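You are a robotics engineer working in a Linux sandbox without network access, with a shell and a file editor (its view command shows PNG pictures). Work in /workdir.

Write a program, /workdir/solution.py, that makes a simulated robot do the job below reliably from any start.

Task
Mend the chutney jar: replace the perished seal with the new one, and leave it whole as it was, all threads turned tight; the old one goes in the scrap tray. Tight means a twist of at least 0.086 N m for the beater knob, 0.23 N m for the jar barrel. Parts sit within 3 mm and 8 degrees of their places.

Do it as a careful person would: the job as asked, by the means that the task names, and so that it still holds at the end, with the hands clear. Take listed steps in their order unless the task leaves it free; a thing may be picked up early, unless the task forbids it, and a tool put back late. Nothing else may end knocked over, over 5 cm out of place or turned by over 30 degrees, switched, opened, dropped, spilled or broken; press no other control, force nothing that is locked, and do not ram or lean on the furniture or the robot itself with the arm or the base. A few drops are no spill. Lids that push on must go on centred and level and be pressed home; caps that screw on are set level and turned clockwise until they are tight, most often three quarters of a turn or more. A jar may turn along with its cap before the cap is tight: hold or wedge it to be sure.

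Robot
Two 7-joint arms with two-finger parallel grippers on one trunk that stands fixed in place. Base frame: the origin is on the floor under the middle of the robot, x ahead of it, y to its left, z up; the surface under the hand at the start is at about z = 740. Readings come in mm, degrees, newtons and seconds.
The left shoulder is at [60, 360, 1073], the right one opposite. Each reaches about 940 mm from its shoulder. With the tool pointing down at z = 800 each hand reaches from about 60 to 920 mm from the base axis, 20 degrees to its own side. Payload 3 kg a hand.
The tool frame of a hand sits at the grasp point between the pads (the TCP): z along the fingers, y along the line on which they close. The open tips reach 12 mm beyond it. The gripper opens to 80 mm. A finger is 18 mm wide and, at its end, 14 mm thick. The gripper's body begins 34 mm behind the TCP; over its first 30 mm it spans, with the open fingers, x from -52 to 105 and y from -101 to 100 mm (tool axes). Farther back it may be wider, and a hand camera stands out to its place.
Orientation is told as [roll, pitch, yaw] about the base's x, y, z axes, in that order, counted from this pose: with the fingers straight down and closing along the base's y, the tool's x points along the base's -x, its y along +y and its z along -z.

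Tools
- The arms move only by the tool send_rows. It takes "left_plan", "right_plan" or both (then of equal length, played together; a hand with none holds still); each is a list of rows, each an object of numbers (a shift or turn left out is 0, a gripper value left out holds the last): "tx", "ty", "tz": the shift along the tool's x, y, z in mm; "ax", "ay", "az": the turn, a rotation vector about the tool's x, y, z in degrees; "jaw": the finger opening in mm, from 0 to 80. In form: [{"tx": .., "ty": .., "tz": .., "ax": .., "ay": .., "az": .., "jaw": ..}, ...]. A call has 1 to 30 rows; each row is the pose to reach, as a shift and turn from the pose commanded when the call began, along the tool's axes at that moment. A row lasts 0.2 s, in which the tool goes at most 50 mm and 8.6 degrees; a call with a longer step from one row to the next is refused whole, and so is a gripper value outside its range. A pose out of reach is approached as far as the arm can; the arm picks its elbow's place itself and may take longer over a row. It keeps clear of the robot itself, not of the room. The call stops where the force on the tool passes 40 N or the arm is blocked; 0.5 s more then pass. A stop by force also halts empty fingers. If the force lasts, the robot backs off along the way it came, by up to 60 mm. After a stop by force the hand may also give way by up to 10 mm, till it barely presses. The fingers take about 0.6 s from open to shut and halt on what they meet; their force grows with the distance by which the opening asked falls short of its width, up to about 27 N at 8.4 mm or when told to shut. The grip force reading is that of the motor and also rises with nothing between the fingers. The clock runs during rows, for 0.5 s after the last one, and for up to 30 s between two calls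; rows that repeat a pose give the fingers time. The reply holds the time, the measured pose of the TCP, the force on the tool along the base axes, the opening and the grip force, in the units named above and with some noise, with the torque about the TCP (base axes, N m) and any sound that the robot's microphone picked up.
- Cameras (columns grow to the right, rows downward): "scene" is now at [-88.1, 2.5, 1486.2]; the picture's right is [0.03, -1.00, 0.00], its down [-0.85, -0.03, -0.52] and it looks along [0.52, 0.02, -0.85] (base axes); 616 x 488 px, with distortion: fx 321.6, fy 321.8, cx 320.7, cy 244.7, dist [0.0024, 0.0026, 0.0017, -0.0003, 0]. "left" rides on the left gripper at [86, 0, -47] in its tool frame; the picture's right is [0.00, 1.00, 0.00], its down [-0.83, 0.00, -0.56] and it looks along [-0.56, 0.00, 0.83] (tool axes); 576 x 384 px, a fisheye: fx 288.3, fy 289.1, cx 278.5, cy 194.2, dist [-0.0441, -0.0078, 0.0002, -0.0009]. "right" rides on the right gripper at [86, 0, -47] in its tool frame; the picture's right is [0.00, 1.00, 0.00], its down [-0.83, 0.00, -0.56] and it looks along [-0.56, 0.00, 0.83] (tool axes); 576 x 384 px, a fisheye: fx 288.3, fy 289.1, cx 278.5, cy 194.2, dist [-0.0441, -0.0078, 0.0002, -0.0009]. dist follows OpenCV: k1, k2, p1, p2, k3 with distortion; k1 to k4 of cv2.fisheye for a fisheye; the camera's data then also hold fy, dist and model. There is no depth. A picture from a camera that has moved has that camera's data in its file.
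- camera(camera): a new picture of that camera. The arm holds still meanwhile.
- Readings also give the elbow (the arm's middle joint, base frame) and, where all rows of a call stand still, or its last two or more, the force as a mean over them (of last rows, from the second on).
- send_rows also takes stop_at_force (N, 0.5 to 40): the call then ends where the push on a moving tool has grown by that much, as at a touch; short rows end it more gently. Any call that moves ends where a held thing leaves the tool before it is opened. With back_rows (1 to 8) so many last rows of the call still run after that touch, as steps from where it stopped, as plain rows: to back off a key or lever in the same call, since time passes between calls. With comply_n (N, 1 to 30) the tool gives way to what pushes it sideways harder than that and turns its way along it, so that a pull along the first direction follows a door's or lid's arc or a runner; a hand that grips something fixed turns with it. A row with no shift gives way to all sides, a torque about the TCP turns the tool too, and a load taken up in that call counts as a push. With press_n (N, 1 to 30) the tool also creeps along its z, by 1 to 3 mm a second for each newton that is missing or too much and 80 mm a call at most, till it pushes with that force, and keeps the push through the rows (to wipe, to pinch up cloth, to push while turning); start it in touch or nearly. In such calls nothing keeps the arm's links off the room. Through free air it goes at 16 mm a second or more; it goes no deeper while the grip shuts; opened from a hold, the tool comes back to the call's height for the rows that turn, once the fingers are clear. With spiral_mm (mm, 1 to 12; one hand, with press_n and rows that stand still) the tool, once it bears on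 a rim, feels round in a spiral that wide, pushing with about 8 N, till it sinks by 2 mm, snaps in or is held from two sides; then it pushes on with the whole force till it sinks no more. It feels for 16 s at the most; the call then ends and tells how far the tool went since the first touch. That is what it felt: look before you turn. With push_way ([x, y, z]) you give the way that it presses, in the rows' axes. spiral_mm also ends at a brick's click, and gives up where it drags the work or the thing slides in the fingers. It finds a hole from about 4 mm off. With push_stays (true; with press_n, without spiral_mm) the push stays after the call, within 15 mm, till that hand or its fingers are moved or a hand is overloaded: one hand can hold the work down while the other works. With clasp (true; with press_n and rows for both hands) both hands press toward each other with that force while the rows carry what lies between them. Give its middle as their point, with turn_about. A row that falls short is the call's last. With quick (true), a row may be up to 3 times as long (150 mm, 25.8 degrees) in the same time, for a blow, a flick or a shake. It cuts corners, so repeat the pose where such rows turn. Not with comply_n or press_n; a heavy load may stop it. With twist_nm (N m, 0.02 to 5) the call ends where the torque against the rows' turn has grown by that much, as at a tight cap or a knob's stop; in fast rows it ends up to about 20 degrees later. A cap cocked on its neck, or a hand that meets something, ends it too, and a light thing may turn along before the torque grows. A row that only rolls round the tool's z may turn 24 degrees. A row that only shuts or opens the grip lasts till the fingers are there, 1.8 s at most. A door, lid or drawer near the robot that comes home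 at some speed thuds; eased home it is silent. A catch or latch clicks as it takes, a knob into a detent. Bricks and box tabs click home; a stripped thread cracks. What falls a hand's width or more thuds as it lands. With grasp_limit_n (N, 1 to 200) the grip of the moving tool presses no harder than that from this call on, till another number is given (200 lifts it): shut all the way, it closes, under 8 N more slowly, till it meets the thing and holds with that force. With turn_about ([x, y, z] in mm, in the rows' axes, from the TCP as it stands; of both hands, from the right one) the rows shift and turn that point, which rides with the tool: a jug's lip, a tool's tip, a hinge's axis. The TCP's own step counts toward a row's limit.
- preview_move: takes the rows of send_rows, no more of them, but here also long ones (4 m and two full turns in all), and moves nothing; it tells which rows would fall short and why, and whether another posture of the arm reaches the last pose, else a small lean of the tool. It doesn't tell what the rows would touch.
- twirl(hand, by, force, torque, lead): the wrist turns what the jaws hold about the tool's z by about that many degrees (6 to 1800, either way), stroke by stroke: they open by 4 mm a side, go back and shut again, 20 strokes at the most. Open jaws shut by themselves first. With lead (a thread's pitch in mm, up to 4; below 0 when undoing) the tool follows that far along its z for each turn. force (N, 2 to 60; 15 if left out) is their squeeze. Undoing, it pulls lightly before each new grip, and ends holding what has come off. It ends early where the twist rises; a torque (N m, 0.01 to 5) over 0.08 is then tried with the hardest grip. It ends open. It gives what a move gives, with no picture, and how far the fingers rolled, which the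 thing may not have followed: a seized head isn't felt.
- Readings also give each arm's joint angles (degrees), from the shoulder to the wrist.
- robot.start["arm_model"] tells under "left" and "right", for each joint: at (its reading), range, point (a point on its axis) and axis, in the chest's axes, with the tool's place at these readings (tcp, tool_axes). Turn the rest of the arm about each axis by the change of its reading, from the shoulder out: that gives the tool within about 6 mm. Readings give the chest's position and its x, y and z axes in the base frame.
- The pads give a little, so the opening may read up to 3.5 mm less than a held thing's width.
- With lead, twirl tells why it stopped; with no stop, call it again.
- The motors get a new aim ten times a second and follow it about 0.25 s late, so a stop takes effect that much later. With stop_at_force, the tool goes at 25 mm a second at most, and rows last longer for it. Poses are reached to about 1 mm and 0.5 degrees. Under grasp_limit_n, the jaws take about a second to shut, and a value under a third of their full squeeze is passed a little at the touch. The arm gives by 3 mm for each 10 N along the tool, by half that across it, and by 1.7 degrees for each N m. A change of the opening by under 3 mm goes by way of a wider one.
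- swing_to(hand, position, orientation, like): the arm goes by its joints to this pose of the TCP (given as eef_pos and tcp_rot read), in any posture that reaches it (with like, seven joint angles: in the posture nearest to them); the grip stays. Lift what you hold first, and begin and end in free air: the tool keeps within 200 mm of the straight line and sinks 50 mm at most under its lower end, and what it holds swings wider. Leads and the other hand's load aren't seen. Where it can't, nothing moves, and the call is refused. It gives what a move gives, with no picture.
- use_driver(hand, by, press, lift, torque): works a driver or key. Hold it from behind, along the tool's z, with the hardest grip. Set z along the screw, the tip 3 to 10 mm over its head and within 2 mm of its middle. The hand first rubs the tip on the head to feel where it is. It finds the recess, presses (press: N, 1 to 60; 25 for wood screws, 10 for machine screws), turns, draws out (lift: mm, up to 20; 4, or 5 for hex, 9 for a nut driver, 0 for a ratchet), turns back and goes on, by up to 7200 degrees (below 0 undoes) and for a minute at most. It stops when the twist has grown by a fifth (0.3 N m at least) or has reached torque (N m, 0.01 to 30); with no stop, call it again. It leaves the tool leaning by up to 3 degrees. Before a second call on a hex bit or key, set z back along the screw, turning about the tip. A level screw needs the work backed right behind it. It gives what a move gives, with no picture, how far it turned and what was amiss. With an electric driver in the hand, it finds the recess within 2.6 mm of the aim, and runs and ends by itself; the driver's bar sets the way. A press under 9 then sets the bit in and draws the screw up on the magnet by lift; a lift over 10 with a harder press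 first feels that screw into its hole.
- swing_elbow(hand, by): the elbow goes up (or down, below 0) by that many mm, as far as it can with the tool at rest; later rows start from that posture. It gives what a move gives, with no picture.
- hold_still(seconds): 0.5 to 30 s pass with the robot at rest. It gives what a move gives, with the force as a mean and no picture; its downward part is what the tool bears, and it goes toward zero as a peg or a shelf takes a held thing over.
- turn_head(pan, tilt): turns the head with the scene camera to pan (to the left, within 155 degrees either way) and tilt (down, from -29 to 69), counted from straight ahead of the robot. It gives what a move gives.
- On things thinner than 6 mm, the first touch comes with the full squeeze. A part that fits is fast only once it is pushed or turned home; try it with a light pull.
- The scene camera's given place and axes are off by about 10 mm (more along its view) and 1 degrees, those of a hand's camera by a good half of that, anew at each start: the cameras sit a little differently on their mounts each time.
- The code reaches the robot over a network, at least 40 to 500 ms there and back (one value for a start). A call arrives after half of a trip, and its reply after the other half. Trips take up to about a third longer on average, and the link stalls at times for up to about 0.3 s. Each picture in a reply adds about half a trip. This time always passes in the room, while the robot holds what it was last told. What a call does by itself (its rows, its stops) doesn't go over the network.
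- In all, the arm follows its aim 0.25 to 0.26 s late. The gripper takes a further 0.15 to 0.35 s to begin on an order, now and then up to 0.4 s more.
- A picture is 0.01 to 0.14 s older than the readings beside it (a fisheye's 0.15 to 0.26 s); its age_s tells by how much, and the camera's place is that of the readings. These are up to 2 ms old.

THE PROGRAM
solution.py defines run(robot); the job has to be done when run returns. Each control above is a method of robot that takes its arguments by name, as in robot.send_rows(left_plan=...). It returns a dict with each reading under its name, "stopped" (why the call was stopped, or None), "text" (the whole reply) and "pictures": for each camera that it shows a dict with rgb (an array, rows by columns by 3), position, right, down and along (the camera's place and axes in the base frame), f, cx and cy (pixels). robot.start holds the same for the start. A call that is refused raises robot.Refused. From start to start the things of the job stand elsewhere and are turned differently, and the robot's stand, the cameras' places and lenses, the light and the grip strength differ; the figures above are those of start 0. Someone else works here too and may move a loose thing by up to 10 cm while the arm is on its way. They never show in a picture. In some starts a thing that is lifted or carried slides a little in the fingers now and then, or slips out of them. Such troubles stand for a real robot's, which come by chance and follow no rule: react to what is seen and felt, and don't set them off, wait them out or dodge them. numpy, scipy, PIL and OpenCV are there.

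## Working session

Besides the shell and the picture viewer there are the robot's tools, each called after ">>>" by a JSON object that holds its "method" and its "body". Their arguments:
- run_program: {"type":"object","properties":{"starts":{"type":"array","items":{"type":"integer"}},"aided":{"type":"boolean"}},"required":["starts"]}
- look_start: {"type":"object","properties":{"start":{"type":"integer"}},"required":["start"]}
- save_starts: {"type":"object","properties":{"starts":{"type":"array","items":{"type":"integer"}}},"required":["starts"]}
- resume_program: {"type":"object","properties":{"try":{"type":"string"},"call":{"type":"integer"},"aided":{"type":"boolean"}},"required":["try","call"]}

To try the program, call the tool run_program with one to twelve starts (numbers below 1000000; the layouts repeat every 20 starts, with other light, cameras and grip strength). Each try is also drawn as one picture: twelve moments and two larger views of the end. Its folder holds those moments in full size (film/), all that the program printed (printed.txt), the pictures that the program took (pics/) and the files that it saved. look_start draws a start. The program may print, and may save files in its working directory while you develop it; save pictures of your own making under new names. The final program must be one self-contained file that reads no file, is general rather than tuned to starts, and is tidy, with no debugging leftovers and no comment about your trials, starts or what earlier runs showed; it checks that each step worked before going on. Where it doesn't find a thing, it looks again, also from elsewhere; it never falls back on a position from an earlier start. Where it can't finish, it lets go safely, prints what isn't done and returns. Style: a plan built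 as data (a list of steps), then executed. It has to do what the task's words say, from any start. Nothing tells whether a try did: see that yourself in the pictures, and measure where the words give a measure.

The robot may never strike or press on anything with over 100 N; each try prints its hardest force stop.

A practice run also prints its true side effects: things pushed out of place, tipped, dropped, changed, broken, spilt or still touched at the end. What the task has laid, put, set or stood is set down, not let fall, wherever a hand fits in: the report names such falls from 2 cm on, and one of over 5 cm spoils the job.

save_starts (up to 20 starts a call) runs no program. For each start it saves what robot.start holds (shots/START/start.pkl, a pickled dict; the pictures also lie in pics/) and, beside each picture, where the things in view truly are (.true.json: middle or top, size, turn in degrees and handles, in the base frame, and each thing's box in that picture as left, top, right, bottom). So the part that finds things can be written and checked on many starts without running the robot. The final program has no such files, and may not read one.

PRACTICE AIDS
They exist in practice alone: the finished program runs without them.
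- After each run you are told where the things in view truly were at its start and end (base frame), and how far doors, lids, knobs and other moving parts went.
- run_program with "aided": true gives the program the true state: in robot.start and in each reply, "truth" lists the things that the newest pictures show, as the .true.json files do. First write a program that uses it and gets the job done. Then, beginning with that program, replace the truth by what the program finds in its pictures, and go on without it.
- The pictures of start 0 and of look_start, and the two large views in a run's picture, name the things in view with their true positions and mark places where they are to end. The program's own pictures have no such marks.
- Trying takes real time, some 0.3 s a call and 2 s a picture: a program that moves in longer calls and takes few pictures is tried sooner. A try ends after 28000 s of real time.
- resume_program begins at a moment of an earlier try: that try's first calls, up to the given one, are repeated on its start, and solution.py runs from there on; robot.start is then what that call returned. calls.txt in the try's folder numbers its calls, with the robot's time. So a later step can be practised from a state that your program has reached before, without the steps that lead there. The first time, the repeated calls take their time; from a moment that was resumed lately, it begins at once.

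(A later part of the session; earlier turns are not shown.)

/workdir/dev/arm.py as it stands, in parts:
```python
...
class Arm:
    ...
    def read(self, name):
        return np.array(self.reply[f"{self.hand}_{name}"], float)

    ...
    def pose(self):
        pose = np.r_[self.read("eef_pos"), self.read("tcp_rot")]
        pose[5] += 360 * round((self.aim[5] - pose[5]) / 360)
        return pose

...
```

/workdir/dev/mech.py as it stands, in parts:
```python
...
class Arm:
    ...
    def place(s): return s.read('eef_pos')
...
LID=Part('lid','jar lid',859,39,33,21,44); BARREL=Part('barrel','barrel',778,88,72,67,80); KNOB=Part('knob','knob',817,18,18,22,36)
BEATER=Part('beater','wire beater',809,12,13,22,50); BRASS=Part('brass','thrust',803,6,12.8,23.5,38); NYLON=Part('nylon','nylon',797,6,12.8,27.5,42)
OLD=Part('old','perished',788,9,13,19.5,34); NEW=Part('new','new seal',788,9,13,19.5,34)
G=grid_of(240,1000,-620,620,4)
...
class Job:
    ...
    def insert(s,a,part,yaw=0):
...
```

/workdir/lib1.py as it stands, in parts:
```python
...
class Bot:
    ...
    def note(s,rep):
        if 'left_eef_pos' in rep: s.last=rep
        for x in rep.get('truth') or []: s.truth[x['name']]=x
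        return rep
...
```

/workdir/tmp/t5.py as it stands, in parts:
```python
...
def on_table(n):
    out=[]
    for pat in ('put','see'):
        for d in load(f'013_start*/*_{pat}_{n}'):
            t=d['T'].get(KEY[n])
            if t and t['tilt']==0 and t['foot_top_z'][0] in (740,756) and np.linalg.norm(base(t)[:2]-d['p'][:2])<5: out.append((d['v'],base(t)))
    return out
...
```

```bash
cd /workdir; cat > dev/sol.py <<'E'
"""Mend the chutney jar: take it apart, change the seal and build it up again.

Lengths are in mm, angles in degrees, forces in N and twists in N m, all in the base frame.
The job itself is PLAN, at the end of this file.
"""
import re
from collections import namedtuple

import cv2
import numpy as np
from scipy import ndimage
from scipy.optimize import least_squares, minimize
from scipy.spatial.transform import Rotation

# ---------------------------------------------------------------- the things

TABLE = 740.0
TRAY_FLOOR, TRAY_RIM = 744.0, 762.0
SPARE_SEAT = 756.0      # underside of the new seal on its peg
FOOT_RING = 778.0
SPINDLE_TIP = 827.0
REACH = 775.0           # from the shoulder, with the fingers pointing down
FINGER_TIP = 12.0       # beyond the grasp point
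STROKE = 250.0          # of the wrist

# An arc that shows in pictures of a round thing.  Its ends are counted from the side that faces
# the camera; the sign tells whether the colour channel rises (+1) or falls (-1) outward.
Edge = namedtuple("Edge", "radius height first last channel sign")
CHANNELS = {"blue": (-0.5, -0.5, 1), "warm": (1, 0, -1), "red": (1, -1, 0), "light": (0.33, 0.33, 0.33)}


def washer(radius, height, channel):
    return (Edge(radius, height, 90, 270, channel, -1), Edge(radius, 0, -80, 80, channel, -1),
            Edge(3.27, height, 0, 350, "light", 1))


LID_RING = Edge(29.1, 11.5, -135, 135, "blue", 1)
LID_SHAPE = (LID_RING, Edge(35.2, 9.2, -135, 135, "blue", -1))
BARREL_SHAPE = (Edge(34.0, 88, 0, 355, "light", -1), Edge(32.3, 88, 0, 355, "light", 1))
NEAR_RIM_SHAPE = (Edge(34.0, 88, -95, 95, "light", -1), Edge(32.3, 88, -95, 95, "light", 1))
KNOB_SHAPE = (Edge(10.1, 15.7, 90, 270, "light", 1), Edge(11, 6.7, 55, 90, "light", 1),
              Edge(11, 6.7, -90, -55, "light", 1), Edge(8.3, 0, -45, 45, "light", 1))
BEATER_SHAPE = (Edge(8.7, 8, 0, 355, "light", -1), Edge(3.27, 8, 0, 350, "light", 1))
NYLON_SHAPE = (Edge(13.3, 6, 0, 355, "light", -1), Edge(3.27, 6, 0, 350, "light", 1))
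FOOT_SHAPE = (Edge(30.0, 1.6, -75, 75, "blue", 1),
              Edge(29.7, 8, 85, 125, "blue", 1), Edge(29.7, 8, -125, -85, "blue", 1),
              Edge(35.5, -1, 60, 115, "blue", -1), Edge(35.5, -1, -115, -60, "blue", -1))

# lead: per turn; strokes: to come off; snug: ends the running down; tight: is aimed for; enough: is accepted.
Thread = namedtuple("Thread", "lead strokes snug tight enough creep")

# seat: height of the underside in the whole jar; rest: the same when only set on; rim: when it has missed.
# grip: height of the grasp point over the underside; width: the opening that the hold reads.
Part = namedtuple("Part", "name seat rest rim height radius grip width shape thread", defaults=[None])
LID = Part("lid", 859, 860.5, 866, 39, 35, 33, 20.8, LID_SHAPE)
BARREL = Part("barrel", 778, 784, 788, 88, 34, 72, 67.2, BARREL_SHAPE, Thread(4, 3, 0.17, 0.42, 0.30, 2))
KNOB = Part("knob", 817, 823.4, 827, 18, 11, 19, 21.8, KNOB_SHAPE, Thread(1, 10, 0.09, 0.16, 0.11, 4))
BEATER = Part("beater", 809, 809, 827, 12, 24, 13, 21.3, BEATER_SHAPE)
BRASS = Part("thrust washer", 803, 803, 827, 6, 12, 13, 22.3, washer(11.2, 6, "warm"))
NYLON = Part("nylon washer", 797, 797, 827, 6, 14, 13, 26.5, NYLON_SHAPE)
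OLD = Part("perished seal", 788, 788, 827, 9, 10, 13, 18.7, washer(9.5, 9, "red"))
NEW = Part("new seal", 788, 788, 827, 9, 10, 13, 18.7, washer(9.5, 9, "red"))


class Trouble(Exception):
    """A step did not work out."""


class Slipped(Trouble):
    """A carried part left the fingers."""

    def __init__(self, arm, part):
        super().__init__(f"the {part.name} slipped out of the {arm.hand} hand")
        self.arm, self.part = arm, part


def require(condition, complaint):
    if not condition:
        raise Trouble(complaint)


def apart(a, b):
    return np.linalg.norm(np.asarray(a)[..., :2] - np.asarray(b)[..., :2], axis=-1)


def heading(angle):
    return np.stack([np.cos(np.radians(angle)), np.sin(np.radians(angle))], -1)


def square(centre, span, step):
    ticks = np.arange(-span, span + step / 2, step)
    return np.stack(np.meshgrid(ticks, ticks, indexing="ij"), -1) + np.asarray(centre)[:2]


def at_height(xy, z):
    xy = np.asarray(xy)[..., :2]
    return np.concatenate([xy, np.full(xy.shape[:-1] + (1,), float(z))], -1)


# ---------------------------------------------------------------- seeing

class View:
    """A picture, in colours relative to the table around a place; mount corrects the camera's pose."""

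    def __init__(self, picture, around, mount=np.zeros(6)):
        self.picture, self.mount, self.gradients = picture, mount, {}
        self.axes = np.array([picture["right"], picture["down"], picture["along"]], float)
        self.rgb = picture["rgb"].astype(np.float32)
        table = self.flat(square(around, 150, 10), TABLE)
        self.rgb /= np.median(table[table.max(-1) > 8], 0)

    @property
    def eye(self):
        return self.picture["position"] + self.mount[:3] @ self.axes

    def pixel(self, place):
        return np.linalg.norm(self.eye - place) / self.picture["f"]

    def local(self, points, mount):
        turn = Rotation.from_rotvec(mount[3:], degrees=True).as_matrix()
        return ((points - self.picture["position"]) @ self.axes.T - mount[:3]) @ turn

    def project(self, points):
        x, y, z = np.moveaxis(self.local(points, self.mount), -1, 0)
        lens, k = self.picture, self.picture["dist"]
        if lens.get("model") == "fisheye":
            off = np.hypot(x, y) + 1e-9
            angle = np.arctan2(off, z)
            scale = angle * np.polyval([*k[3::-1], 1], angle ** 2) / off
            u, v, seen = x * scale, y * scale, angle < 1.0
        else:
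            x, y = x / np.maximum(z, 1), y / np.maximum(z, 1)
            off = x * x + y * y
            scale = np.polyval([k[4], k[1], k[0], 1], off)
            u = x * scale + 2 * k[2] * x * y + k[3] * (off + 2 * x * x)
            v = y * scale + 2 * k[3] * x * y + k[2] * (off + 2 * y * y)
            seen = off < 3
        pixels = np.stack([lens["f"] * u + lens["cx"], lens["fy"] * v + lens["cy"]], -1)
        return np.where(seen[..., None], pixels, -99)

    def flat(self, grid, z):
        """The colours at a level grid of points."""
        return cv2.remap(self.rgb, self.project(at_height(grid, z)).astype(np.float32), None, cv2.INTER_LINEAR)

    def tones(self, grid, z):
        """The logarithms of red, green and blue there."""
        return np.moveaxis(np.log((self.flat(grid, z) + 0.06) / 1.06), -1, 0)

    def slopes(self, channel, blur):
        if (channel, blur) not in self.gradients:
            plane = cv2.GaussianBlur(self.rgb @ np.float32(CHANNELS[channel]), (0, 0), blur)
            shade = cv2.GaussianBlur(self.rgb.mean(-1), (0, 0), 12).clip(0.3, 1.5)
            self.gradients[channel, blur] = [g * 2.5 * np.hypot(blur, 1) / shade for g in np.gradient(plane)]
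        return self.gradients[channel, blur]

    def votes(self, edge, centres, blur, spacing, soft):
        """How well the picture follows an edge, point by point, for each of the centres."""
        angles = np.linspace(edge.first, edge.last, max(3, int((edge.last - edge.first) / spacing)))
        angles = angles + np.degrees(np.arctan2(*(self.eye - centres).T[1::-1]))[:, None]
        pixels = self.project(centres[:, None] + at_height(edge.radius * heading(angles), edge.height))
        along = np.gradient(pixels, axis=1)
        along /= np.linalg.norm(along, axis=-1, keepdims=True) + 1e-9
        down, right = (ndimage.map_coordinates(g, pixels.T[::-1], order=1).T for g in self.slopes(edge.channel, blur))
        return edge.sign * (down * along[..., 0] - right * along[..., 1]) / (np.hypot(down, right) + soft)

    def match(self, shape, centres, blur=0.8, spacing=6, soft=0.15):
        return np.hstack([self.votes(edge, centres, blur, spacing, soft) for edge in shape]).mean(1)

    def refine(self, shape, place, free=2):
        """The best fit nearby and its score; with free=3 the height is fitted too."""
        def shifted(shift):
            return (place + np.r_[shift, np.zeros(3 - free)])[None]

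        simplex = np.vstack([np.zeros(free), np.eye(free) * self.pixel(place)])
        fit = minimize(lambda shift: -self.match(shape, shifted(shift), spacing=3, soft=0.5)[0], simplex[0],
                       method="Nelder-Mead", options=dict(initial_simplex=simplex, xatol=0.02, fatol=1e-4))
        return shifted(fit.x)[0], self.match(shape, shifted(fit.x))[0]

    def search(self, shape, guess, span):
        """The best fit at the height of the guess, and its score."""
        centres = at_height(square(guess, span, 2 * self.pixel(guess)), guess[2])
        score = self.match(shape, centres.reshape(-1, 3), blur=1.5, spacing=20).reshape(centres.shape[:2])
        peaks = score == ndimage.maximum_filter(score, 9)
        best = centres[peaks][np.argsort(-score[peaks])[:1 + span // 20]]
        return max((self.refine(shape, place) for place in best), key=lambda hit: hit[1])


MAP_STEP = 4
MAP = square((620, 0), 620, MAP_STEP)[60:-60]


def map_table(view):
    """From the scene camera: masks of the bare table and of the upright leaflet."""
    tones = ndimage.gaussian_filter(view.tones(MAP, TABLE), (0, 1, 1))
    light = tones.mean(0)
    tint = np.linalg.norm(tones - light, axis=0)
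    slope = np.sqrt(sum(g ** 2 for g in np.gradient(tones, axis=(1, 2))).mean(0))
    plain = ndimage.binary_opening((slope < 0.035) & (tint < 0.1) & (light > -0.9) & (light < 0.5), iterations=2)
    patches, count = ndimage.label(plain)
    require(count, "the table is not in view")
    middle = plain & (abs(MAP[..., 0] - 640) < 160) & (abs(MAP[..., 1]) < 450)
    table = ndimage.binary_closing(patches == np.bincount(patches[middle], minlength=1).argmax(), iterations=2)
    white = (light > 0.4) & (tint < 0.25) & (MAP[..., 0] > 550) & (abs(MAP[..., 1]) < 540)
    return table, ndimage.binary_opening(ndimage.binary_closing(white, iterations=3), iterations=13)


def map_things(view, table):
    """From the scene camera: the rough places of the jar, the tray and the spares board, None where unseen."""
    def blue(z, radius=0, angles=(0,)):
        rings = [view.tones(MAP + radius * heading(angle), z) for angle in angles]
        return np.mean([(b - (r + g) / 2).clip(0, 0.5) / 0.5 for r, g, b in rings], 0)

    def peak(score, least):
        score = ndimage.gaussian_filter(score * inside, 1)
        return MAP.reshape(-1, 2)[score.argmax()] if score.max() > least else None

    outline = cv2.convexHull(np.argwhere(table)[:, ::-1].astype(np.int32))
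    inside = cv2.fillConvexPoly(np.zeros(table.shape, np.uint8), outline, 1)
    around = range(0, 360, 30)
    jar = (blue(890) + 2 * blue(869, 32, around) + blue(778, 35, (140, 160, 180, 200, 220))) / 4 - blue(869, 55, around)
    r, g, b = view.tones(MAP, 754)
    red = (r - g > 0.7) & (g - b < 0.2)
    tan = (r - g > 0.15) & (g - b > 0.2) & (g > -0.2)
    return peak(jar, 0.35), *(peak(ndimage.gaussian_filter(mask * 1.0, 8), 0.3) for mask in (red, tan))


def spot_tray(view, guess, span):
    """The middle of the red tray, and how well its size fits."""
    grid = square(guess, span + 90, 2)
    r, g, b = view.tones(grid, TRAY_RIM)
    patches, count = ndimage.label(ndimage.binary_closing((r - g > 0.6) & (g - b < 0.3), iterations=2))
    if not count:
        return guess, 0
    middle, sides, _ = cv2.minAreaRect(grid[patches == 1 + np.bincount(patches.ravel())[1:].argmax()].astype(np.float32))
    return at_height(middle, guess[2]), 1 - abs(np.sort(sides) - (90, 110)).max() / 50


def beater_angle(view, place):
    """The direction of the beater's four arms, from 0 to 90."""
    rays = place[:2] + np.arange(11, 19, 0.5)[:, None, None] * heading(np.arange(360))
    light = ndimage.gaussian_filter1d(view.tones(rays, place[2] + 4).mean(0), 2, mode="wrap")
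    across = abs(np.roll(light, 1, 1) - np.roll(light, -1, 1)).mean(0)
    return np.log(ndimage.gaussian_filter1d(across, 8, mode="wrap")).reshape(4, 90).sum(0).argmax()


def fit_mount(views, lid):
    """How a hand camera sits, from views of the lid on the jar.  Gives the mount, the lid's place and the misfit."""
    def first_fit(view):
        ray = (lid - view.eye) / (lid - view.eye)[2]
        return max((view.search(LID_SHAPE, lid + ray * rise, 16) for rise in range(-9, 10, 3)), key=lambda hit: hit[1])[0]

    def misfit(x):
        terms = [x[:3] / 4, x[3:6] / 0.6]
        for view, seen in zip(views, rings):
            error = view.local(at_height(x[6:], LID.seat) + up, x[:6]) - seen
            ray, far = seen / np.linalg.norm(seen), np.linalg.norm(seen) / 130
            terms += [(error - (error @ ray) * ray) / (0.1 * far), [(error @ ray) / (0.5 * far ** 2)]]
        return np.concatenate(terms)

    up = np.array([0, 0, LID_RING.height])
    places, mount = [first_fit(view) for view in views], np.zeros(6)
    for _ in range(2):
        rings = [view.local(view.refine([LID_RING], place, 3)[0] + up, mount) for view, place in zip(views, places)]
        fit = least_squares(misfit, np.r_[mount, lid[:2]])
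        mount, lid = fit.x[:6], at_height(fit.x[6:], LID.seat)
        places = [lid] * len(views)
        for view in views:
            view.mount = mount
    return mount, lid, fit.cost

E
cat > dev/data.py <<'E'
import pickle,glob,itertools,numpy as np,sys,importlib,os
from sol import *
from scipy.optimize import minimize
np.set_printoptions(precision=2,suppress=True,linewidth=220)
KEY={'lid':'chutney jar lid','barrel':'jar barrel','knob':'beater knob','beater':'wire beater','brass':'thrust washer','nylon':'nylon washer','old':'perished seal','new':'new seal'}
PART=dict(lid=LID,barrel=BARREL,knob=KNOB,beater=BEATER,brass=BRASS,nylon=NYLON,old=OLD,new=NEW)
def load(pat,raw=False):
    for f in sorted(glob.glob('/workdir/runs/'+pat+'.pkl')):
        d=pickle.load(open(f,'rb')); d['f']=f[14:-4]; d['T']={t['name']:t for t in d['truth'] or []}
        if d['mount'] is None and d['cam']!='scene' and not raw: continue
        d['p']=np.array(d['rep'][d['cam']+'_eef_pos']) if d['cam']!='scene' else np.array([640.,0,0])
        d['v']=View(d['pic'],d['p'],np.zeros(6) if d['mount'] is None or raw else d['mount'])
        yield d
def base(t): return np.array([*t['centre'][:2],t['foot_top_z'][0]],float)
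def parts(v,shape,p): return [v.votes(e,p[None],0.8,6,0.15).mean() for e in shape]
def report(name,samples,shape,span=6):
    R=[v.search(shape,b,span) for v,b in samples]; E=np.array([r[0][:2]-b[:2] for r,(v,b) in zip(R,samples)])
    ax=np.array([(b-v.eye)[:2]/np.linalg.norm((b-v.eye)[:2]) for v,b in samples])
    P=np.array([parts(v,shape,r[0]) for r,(v,b) in zip(R,samples)])
    print(name,len(R),'along',(E*ax).sum(1).mean().round(2),'sd',E.std(0),'max',abs(E).max().round(1),'score min/mean',np.min([r[1] for r in R]).round(2),np.mean([r[1] for r in R]).round(2),P.mean(0),P.min(0))
    return E,R
E
cat > tmp/t6.py <<'E'
import sys,json,time; sys.path.insert(0,'dev')
from data import *
ims=[]
def scene(name,pic,T):
    v=View(pic,(640,0)); t0=time.time(); table,white=map_table(v); res=map_things(v,table)
    print(name,[None if r is None or k not in T else (r-T[k]['centre'][:2]).astype(int).tolist() for r,k in zip(res,('jar holder','scrap tray','spares board'))],table.sum(),white.sum(),round(time.time()-t0,1))
for s in range(20):
    d=pickle.load(open(f'shots/{s}/start.pkl','rb')); T={x['name']:x for x in json.load(open(glob.glob(f'shots/{s}/pics/*scene*.true.json')[0]))['things']}
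    scene(s,d['pictures']['scene'],T)
for d in load('01[36]*/*scene'): scene(d['f'],d['pic'],d['T'])
for d in load('013*/*_tray'):
    b=base(d['T']['scrap tray']); p,s=spot_tray(d['v'],b+[10,-10,0],20); print('tray',p-b,round(s,2))
for d in load('013*/*_put_old'):
    if 'scrap tray' in d['T'] and apart(d['p'],base(d['T']['scrap tray']))<20:
        b=base(d['T']['scrap tray']); p,s=spot_tray(d['v'],b+[10,-10,0],20); print('tray near',p-b,round(s,2))
out=[]
for pat in ('see_beater','put_beater','on_beater'):
  for d in load('013*/*_'+pat):
    t=d['T'].get('wire beater')
    if t and t['tilt']==0: out.append(int((beater_angle(d['v'],base(t))-t['yaw']+45)%90-45))
print(out)
for s in (0,1,2,5,7,13):
    D=list(load(f'013_start{s}/*_cal*',True)); b=base(D[0]['T']['chutney jar lid']); t0=time.time()
    print(D[0]['v'].search(LID_SHAPE,b+[20,-20,0],50),end=' ')
    m,J,c=fit_mount([d['v'] for d in D],b+[3,-3,0]); print(m,J-b,round(c,1),next(load(f'013_start{s}/*held_lid'))['mount'],round(time.time()-t0,1))
E
python3 tmp/t6.py
```

```text
0 [[7, 6], [18, 1], [1, 2]] 36966 4445 0.1
1 [[4, 2], [13, 4], [-4, -13]] 29853 3515 0.1
2 [[-22, 23], [-11, 28], [-34, 14]] 30238 966 0.1
3 [[18, -2], [18, -4], [18, 0]] 31536 0 0.1
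4 [[-2, 5], [3, 9], [-11, -5]] 29060 1155 0.1
5 [[-1, 6], [0, 11], [-10, 3]] 33147 4755 0.1
6 [[-9, -5], [-13, -14], [-22, -18]] 24435 1459 0.1
7 [[23, -17], [27, -26], [12, -25]] 29698 1375 0.1
8 [[10, 27], [16, 25], [6, 27]] 32741 6693 0.1
9 [[9, 6], [5, 8], [9, 1]] 32459 3968 0.1
10 [[-8, 19], [-5, 20], [-18, 12]] 31221 2041 0.1
11 [[26, -30], [28, -43], [21, -26]] 32077 551 0.1
12 [[7, 23], [3, 24], [3, 22]] 31227 2380 0.1
13 [[-16, -1], [-14, -4], [-27, -5]] 30613 6394 0.1
14 [[14, 7], [15, -2], [9, 8]] 38035 5500 0.1
15 [[15, -3], [24, -13], [7, -2]] 31435 7745 0.1
16 [[-5, -25], [-6, -31], [-12, -33]] 37605 4389 0.1
17 [[-14, 33], [-11, 30], [-30, 30]] 30528 2732 0.1
18 [[3, -5], [6, -16], [-13, -5]] 31720 406 0.1
19 [[17, 7], [23, 6], [13, 3]] 35473 3538 0.1
013_start0/007_scene [[7, 6], None, [1, 2]] 35961 5115 0.1
013_start1/007_scene [[4, 2], [17, 4], [-4, -13]] 33668 4347 0.1
013_start13/007_scene [[-16, -1], [-14, -4], [-27, -5]] 37126 6593 0.1
013_start2/007_scene [[-22, 23], None, None] 28647 968 0.1
013_start5/007_scene [[-1, 6], [0, 11], [-10, 3]] 31141 5520 0.1
013_start7/007_scene [[23, -17], None, [12, -25]] 29203 1392 0.1
016_start10/005_scene [[-8, 15], None, [-18, 12]] 30349 2208 0.1
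016_start9/005_scene [[9, 2], [5, 8], [5, 1]] 32705 3916 0.1
tray [-1.33 -0.91  0.  ] 0.99
tray [-2.37  0.71  0.  ] 0.99
tray [-3.  0.  0.] 0.96
tray [-2.89 -0.25  0.  ] 0.98
tray [-1.39 -0.5   0.  ] 0.97
tray near [-2.36 -1.44  0.  ] 0.97
tray near [-3.67  0.58  0.  ] 0.96
tray near [-4.  0.  0.] 0.96
tray near [-3.34  0.14  0.  ] 0.97
tray near [-4.  0.  0.] 0.96
[-17, -3, 1, 0, 0, 1, -1, 0, 2, -3, -2, 1, 6, 0, -7, 0, 1, 0, -5, 1, 11, 0, 0, -2, 0, 0]
(array([470.34, -62.46, 859.  ]), np.float64(0.6885800490663712)) [  0.15  -0.22 -10.71   0.74  -0.08  -0.03] [-0.52 -0.55  0.  ] 9.5 [  0.11  -0.29 -10.78   0.72  -0.07  -0.03] 0.5
(array([597.31, 134.23, 859.  ]), np.float64(0.7654961000091276)) [ 1.11  1.39  0.22 -0.31 -0.2  -0.23] [-0.04  0.47  0.  ] 5.5 [ 1.07  1.34  0.14 -0.33 -0.18 -0.21] 0.5
(array([758.08, -67.81, 859.  ]), np.float64(0.7649642820779565)) [-2.61  8.9  -0.44  1.37 -0.    0.17] [0.17 0.71 0.  ] 9.4 [-2.63  8.91 -0.49  1.37  0.    0.18] 0.5
(array([633.09, -44.29, 859.  ]), np.float64(0.3305214232928231)) [-0.49 -1.12 21.45 -0.73 -0.14  0.07] [ 0.44 -0.38  0.  ] 20.3 [-0.49 -1.17 21.42 -0.76 -0.14  0.08] 0.5
(array([695.47, 122.93, 859.  ]), np.float64(0.7796072420477951)) [-3.03  2.1   2.39 -0.76  0.22  0.32] [ 0.01 -0.15  0.  ] 6.4 [-3.04  2.06  2.34 -0.78  0.23  0.33] 0.5
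(array([406.51,  94.73, 859.  ]), np.float64(0.7227457953820072)) [ 2.87  2.03  8.41 -0.27 -0.22 -0.25] [ 0.09 -0.21  0.  ] 3.3 [ 2.84  2.03  8.34 -0.28 -0.2  -0.24] 0.5/workdir/dev/sol.py:243: RuntimeWarning: divide by zero encountered in log
  return np.log(ndimage.gaussian_filter1d(across, 8, mode="wrap")).reshape(4, 90).sum(0).argmax()
```

```bash
cd /workdir; python3 - <<'E'
import re
s=open('dev/sol.py').read()
old=s[s.index('def fit_mount'):]
new='''def sight_lid(view, guess, span):
    """The lid as an uncalibrated camera sees it: the distance is searched too."""
    ray = (guess - view.eye) / (guess - view.eye)[2]
    return max((view.search(LID_SHAPE, guess + ray * rise, span) for rise in range(-28, 29, 4)), key=lambda hit: hit[1])


def fit_mount(views, lid):
    """How a hand camera sits, from views of the lid on the jar.  Gives the mount, the lid's place and the misfit."""
    def misfit(x):
        terms = [x[:6] / (5, 5, 12, 0.8, 0.8, 0.8)]
        for view, seen in zip(views, rings):
            error = view.local(at_height(x[6:], LID.seat) + up, x[:6]) - seen
            ray, far = seen / np.linalg.norm(seen), np.linalg.norm(seen) / 130
            terms += [(error - (error @ ray) * ray) / (0.1 * far), [(error @ ray) / (0.5 * far ** 2)]]
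        return np.concatenate(terms)

    up = np.array([0, 0, LID_RING.height])
    places, mount = [sight_lid(view, lid, 35)[0] for view in views], np.zeros(6)
    for _ in range(2):
        rings = [view.local(view.refine([LID_RING], place, 3)[0] + up, mount) for view, place in zip(views, places)]
        fit = least_squares(misfit, np.r_[mount, lid[:2]])
        mount, lid = fit.x[:6], at_height(fit.x[6:], LID.seat)
        places = [lid] * len(views)
        for view in views:
            view.mount = mount
    return mount, lid, fit.cost

'''
s=s.replace(old,new).replace('gaussian_filter1d(across, 8, mode="wrap"))','gaussian_filter1d(across, 8, mode="wrap") + 1e-4)')
open('dev/sol.py','w').write(s)
E
cat > tmp/t6.py <<'E'
import sys,json,time; sys.path.insert(0,'dev')
from data import *
for d in load('01[36]*/*scene'):
    v=d['v']; table,white=map_table(v); print(d['f'],map_things(v,table),[k for k in d['T']])
for s in (0,1,2,5,7,13):
    D=list(load(f'013_start{s}/*_cal*',True)); b=base(D[0]['T']['chutney jar lid']); t0=time.time()
    g,sc=sight_lid(D[0]['v'],b+[30,-30,0],65); print(g-b,round(sc,2),end=' ')
    m,J,c=fit_mount([d['v'] for d in D],at_height(g,859)); print(m,J-b,round(c,1),round(time.time()-t0,1))
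# cross scores: best wrong hit of each model in table pictures
for n in ('brass','nylon','new','old','beater','knob','lid','barrel'):
    P=PART[n]; true=[];false=[]
    for d in list(load('013_start[1257]*/*_put_*'))[::2]+list(load('013_start[1257]/*_see_*'))[::3]:
        v=d['v']; t=d['all'].get(KEY[n]); g=at_height(d['p'],TABLE)
        p,sc=v.search(P.shape,g,110)
        ok=t is not None and apart(p,base(t))<4
        (true if ok else false).append((round(sc,2),d['f'][9:],int(apart(p,g))))
    print(n,'true',sorted(true)[:4],'\n   false',sorted(false)[-4:])
E
time python3 tmp/t6.py
```

```text
013_start0/007_scene (array([472., -56.]), array([668., -68.]), array([556., 232.])) ['jar holder', 'jar foot', 'new seal', 'jar barrel', 'chutney jar lid', 'scrap', 'spares board']
013_start1/007_scene (array([604., 136.]), array([ 596., -168.]), array([536., 404.])) ['jar holder', 'jar foot', 'new seal', 'jar barrel', 'chutney jar lid', 'scrap', 'spares board', 'scrap tray']
013_start13/007_scene (array([396.,  96.]), array([ 552., -136.]), array([496., 400.])) ['jar holder', 'jar foot', 'new seal', 'jar barrel', 'chutney jar lid', 'scrap', 'spares board', 'scrap tray', 'chutney jar leaflet']
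013_start2/007_scene (array([740., -48.]), array([ 704., -260.]), array([692., 248.])) ['jar holder', 'jar foot', 'new seal', 'jar barrel', 'chutney jar lid', 'scrap']
013_start5/007_scene (array([640., -36.]), array([ 648., -296.]), array([628., 232.])) ['jar holder', 'jar foot', 'new seal', 'jar barrel', 'chutney jar lid', 'scrap', 'scrap tray', 'spares board']
013_start7/007_scene (array([724., 104.]), array([ 708., -160.]), array([728., 352.])) ['jar holder', 'jar foot', 'new seal', 'jar barrel', 'chutney jar lid', 'scrap', 'spares board']
016_start10/005_scene (array([604.,  24.]), array([ 692., -192.]), array([616., 344.])) ['jar holder', 'jar foot', 'new seal', 'jar barrel', 'chutney jar lid', 'scrap', 'spares board']
016_start9/005_scene (array([616.,  32.]), array([ 644., -252.]), array([632., 308.])) ['jar holder', 'jar foot', 'new seal', 'jar barrel', 'chutney jar lid', 'scrap', 'spares board', 'scrap tray']
[ 8.21 -0.43 -8.  ] 0.76 [  0.2   -0.22 -10.77   0.74  -0.1   -0.01] [-0.52 -0.56  0.  ] 6.1 3.5
[-2.7   0.22  0.  ] 0.77 [ 1.09  1.38  0.24 -0.31 -0.19 -0.26] [-0.04  0.47  0.  ] 5.1 3.6
[-3.94  3.18  0.  ] 0.76 [-2.53  9.01 -0.45  1.41 -0.03  0.23] [0.17 0.72 0.  ] 7.2 3.7
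[-12.41   0.55  16.  ] 0.78 [-0.38 -1.14 21.5  -0.75 -0.18  0.14] [ 0.45 -0.38  0.  ] 7.3 3.6
[-5.52  1.94  0.  ] 0.78 [-2.95  2.04  2.4  -0.79  0.19  0.38] [ 0.02 -0.14  0.  ] 5.7 3.6
[-6.75 -2.24  4.  ] 0.77 [ 2.88  2.05  8.44 -0.27 -0.22 -0.27] [ 0.09 -0.21  0.  ] 1.0 3.6
brass true [(np.float64(0.81), '1/108_put_brass', 2), (np.float64(0.83), '2/112_put_brass', 1), (np.float64(0.84), '2/216_see_brass', 1)] 
   false [(np.float64(0.61), '7/142_put_old', 4), (np.float64(0.76), '1/148_see_new', 11), (np.float64(0.79), '7/108_put_brass', 5), (np.float64(0.8), '7/193_see_nylon', 4)]
nylon true [(np.float64(0.56), '7/193_see_nylon', 4), (np.float64(0.85), '5/124_put_nylon', 0), (np.float64(0.85), '5/189_see_nylon', 0), (np.float64(0.86), '13/124_put_nylon', 0)] 
   false [(np.float64(0.44), '1/148_see_new', 11), (np.float64(0.44), '2/216_see_brass', 0), (np.float64(0.44), '7/080_see_beater', 45), (np.float64(0.56), '7/108_put_brass', 5)]
new true [] 
   false [(np.float64(0.62), '2/112_put_brass', 2), (np.float64(0.63), '2/216_see_brass', 2), (np.float64(0.63), '7/142_put_old', 2), (np.float64(0.69), '1/148_see_new', 9)]
old true [(np.float64(0.63), '7/142_put_old', 2)] 
   false [(np.float64(0.62), '1/108_put_brass', 4), (np.float64(0.62), '2/112_put_brass', 2), (np.float64(0.63), '2/216_see_brass', 2), (np.float64(0.69), '1/148_see_new', 9)]
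beater true [(np.float64(0.79), '1/212_see_beater', 2), (np.float64(0.79), '5/237_see_beater', 2), (np.float64(0.81), '13/092_put_beater', 1), (np.float64(0.83), '7/142_put_old', 67)] 
   false [(np.float64(0.46), '2/281_see_barrel', 36), (np.float64(0.47), '2/148_put_old', 2), (np.float64(0.49), '13/124_put_nylon', 2), (np.float64(0.52), '1/144_put_old', 3)]
knob true [(np.float64(0.74), '1/076_put_knob', 0), (np.float64(0.74), '2/080_put_knob', 1), (np.float64(0.74), '7/076_put_knob', 31), (np.float64(0.74), '7/142_put_old', 54)] 
   false [(np.float64(0.53), '2/112_put_brass', 107), (np.float64(0.53), '2/216_see_brass', 105), (np.float64(0.56), '2/148_put_old', 59), (np.float64(0.56), '2/281_see_barrel', 21)]
lid true [(np.float64(0.42), '7/108_put_brass', 107), (np.float64(0.42), '7/193_see_nylon', 107), (np.float64(0.77), '1/038_put_lid', 1), (np.float64(0.77), '1/277_see_lid', 0)] 
   false [(np.float64(0.22), '2/281_see_barrel', 4), (np.float64(0.22), '5/060_see_knob', 2), (np.float64(0.22), '7/289_see_barrel', 4), (np.float64(0.26), '1/042_see_barrel', 7)]
barrel true [(np.float64(0.72), '13/056_put_barrel', 2), (np.float64(0.73), '7/289_see_barrel', 1), (np.float64(0.74), '2/281_see_barrel', 0), (np.float64(0.75), '5/056_put_barrel', 1)] 
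   false [(np.float64(0.2), '7/080_see_beater', 38), (np.float64(0.21), '1/042_see_barrel', 27), (np.float64(0.32), '5/060_see_knob', 35), (np.float64(0.36), '1/096_see_brass', 39)]
real	2m20.135s
user	2m18.366s
sys	0m1.688s
```

```bash
cd /workdir; cat > tmp/t7.py <<'E'
import sys,json,time; sys.path.insert(0,'dev')
from data import *
for n in ('brass','nylon','new','old','beater','knob'):
    P=PART[n]; out=[]
    for d in [*load(f'013_start*/*_put_{n}'),*load(f'013_start*/*_see_{n}')]:
        t=d['T'].get(KEY[n])
        if t and t['tilt']==0 and t['foot_top_z'][0]<760:
            b=base(t); r,g,bl=np.median(d['v'].tones((b[:2]+6.2*heading(np.arange(0,360,15)))[None],b[2]+(8 if n=='beater' else P.height))[:,0],1); out.append((r-g,g-bl,(r+g+bl)/3))
    out=np.array(out); print(n,len(out),out.mean(0),out.min(0),out.max(0))
for d in load('013*/*_put_old'):
    t=d['T'].get(KEY['old'])
    if t:
        for ch,s in (('red',-1),('red',1),('light',1),('warm',-1)):
            sh=(Edge(9.5,9,90,270,ch,s),Edge(9.5,0,-80,80,ch,s),Edge(3.27,9,0,350,'light',1)); print(d['f'],base(t)[2],ch,s,np.array(parts(d['v'],sh,d['v'].search(sh,base(t),3)[0])))
E
time python3 tmp/t7.py
```

```text
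brass 10 [ 0.31  0.93 -0.09] [ 0.29  0.89 -0.21] [0.32 0.99 0.11]
nylon 11 [0.13 0.16 0.58] [ 0.06 -0.02 -0.19] [0.33 0.9  0.85]
new 6 [0.81 0.62 0.02] [ 0.77  0.57 -0.03] [0.83 0.69 0.12]
old 5 [ 0.14  0.07 -0.31] [ 0.02  0.04 -0.39] [ 0.23  0.08 -0.2 ]
beater 12 [0.05 0.   0.3 ] [-0.01 -0.02 -0.69] [0.09 0.03 0.62]
knob 11 [ 0.06 -0.05 -0.77] [ 0.04 -0.07 -1.08] [ 0.08  0.   -0.58]
013_start1/144_put_old 744.0 red -1 [-0.76 -0.64  0.82]
013_start1/144_put_old 744.0 red 1 [0.78 0.67 0.82]
013_start1/144_put_old 744.0 light 1 [-0.36  0.74  0.83]
013_start1/144_put_old 744.0 warm -1 [-0.73 -0.57  0.82]
013_start13/144_put_old 744.0 red -1 [-0.83 -0.72  0.83]
013_start13/144_put_old 744.0 red 1 [0.84 0.72 0.83]
013_start13/144_put_old 744.0 light 1 [-0.37  0.78  0.83]
013_start13/144_put_old 744.0 warm -1 [-0.82 -0.69  0.83]
013_start2/148_put_old 744.0 red -1 [-0.84 -0.78  0.84]
013_start2/148_put_old 744.0 red 1 [0.84 0.78 0.84]
013_start2/148_put_old 744.0 light 1 [-0.2   0.77  0.84]
013_start2/148_put_old 744.0 warm -1 [-0.83 -0.76  0.84]
013_start5/144_put_old 744.0 red -1 [-0.85 -0.77  0.84]
013_start5/144_put_old 744.0 red 1 [0.86 0.78 0.84]
013_start5/144_put_old 744.0 light 1 [-0.36  0.78  0.84]
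013_start5/144_put_old 744.0 warm -1 [-0.85 -0.74  0.84]
013_start7/142_put_old 740.0 red -1 [0.57 0.24 0.84]
013_start7/142_put_old 740.0 red 1 [-0.57 -0.23  0.84]
013_start7/142_put_old 740.0 light 1 [-0.12  0.81  0.84]
013_start7/142_put_old 740.0 warm -1 [0.61 0.41 0.84]
real	0m1.269s
user	0m1.222s
sys	0m0.150s
```

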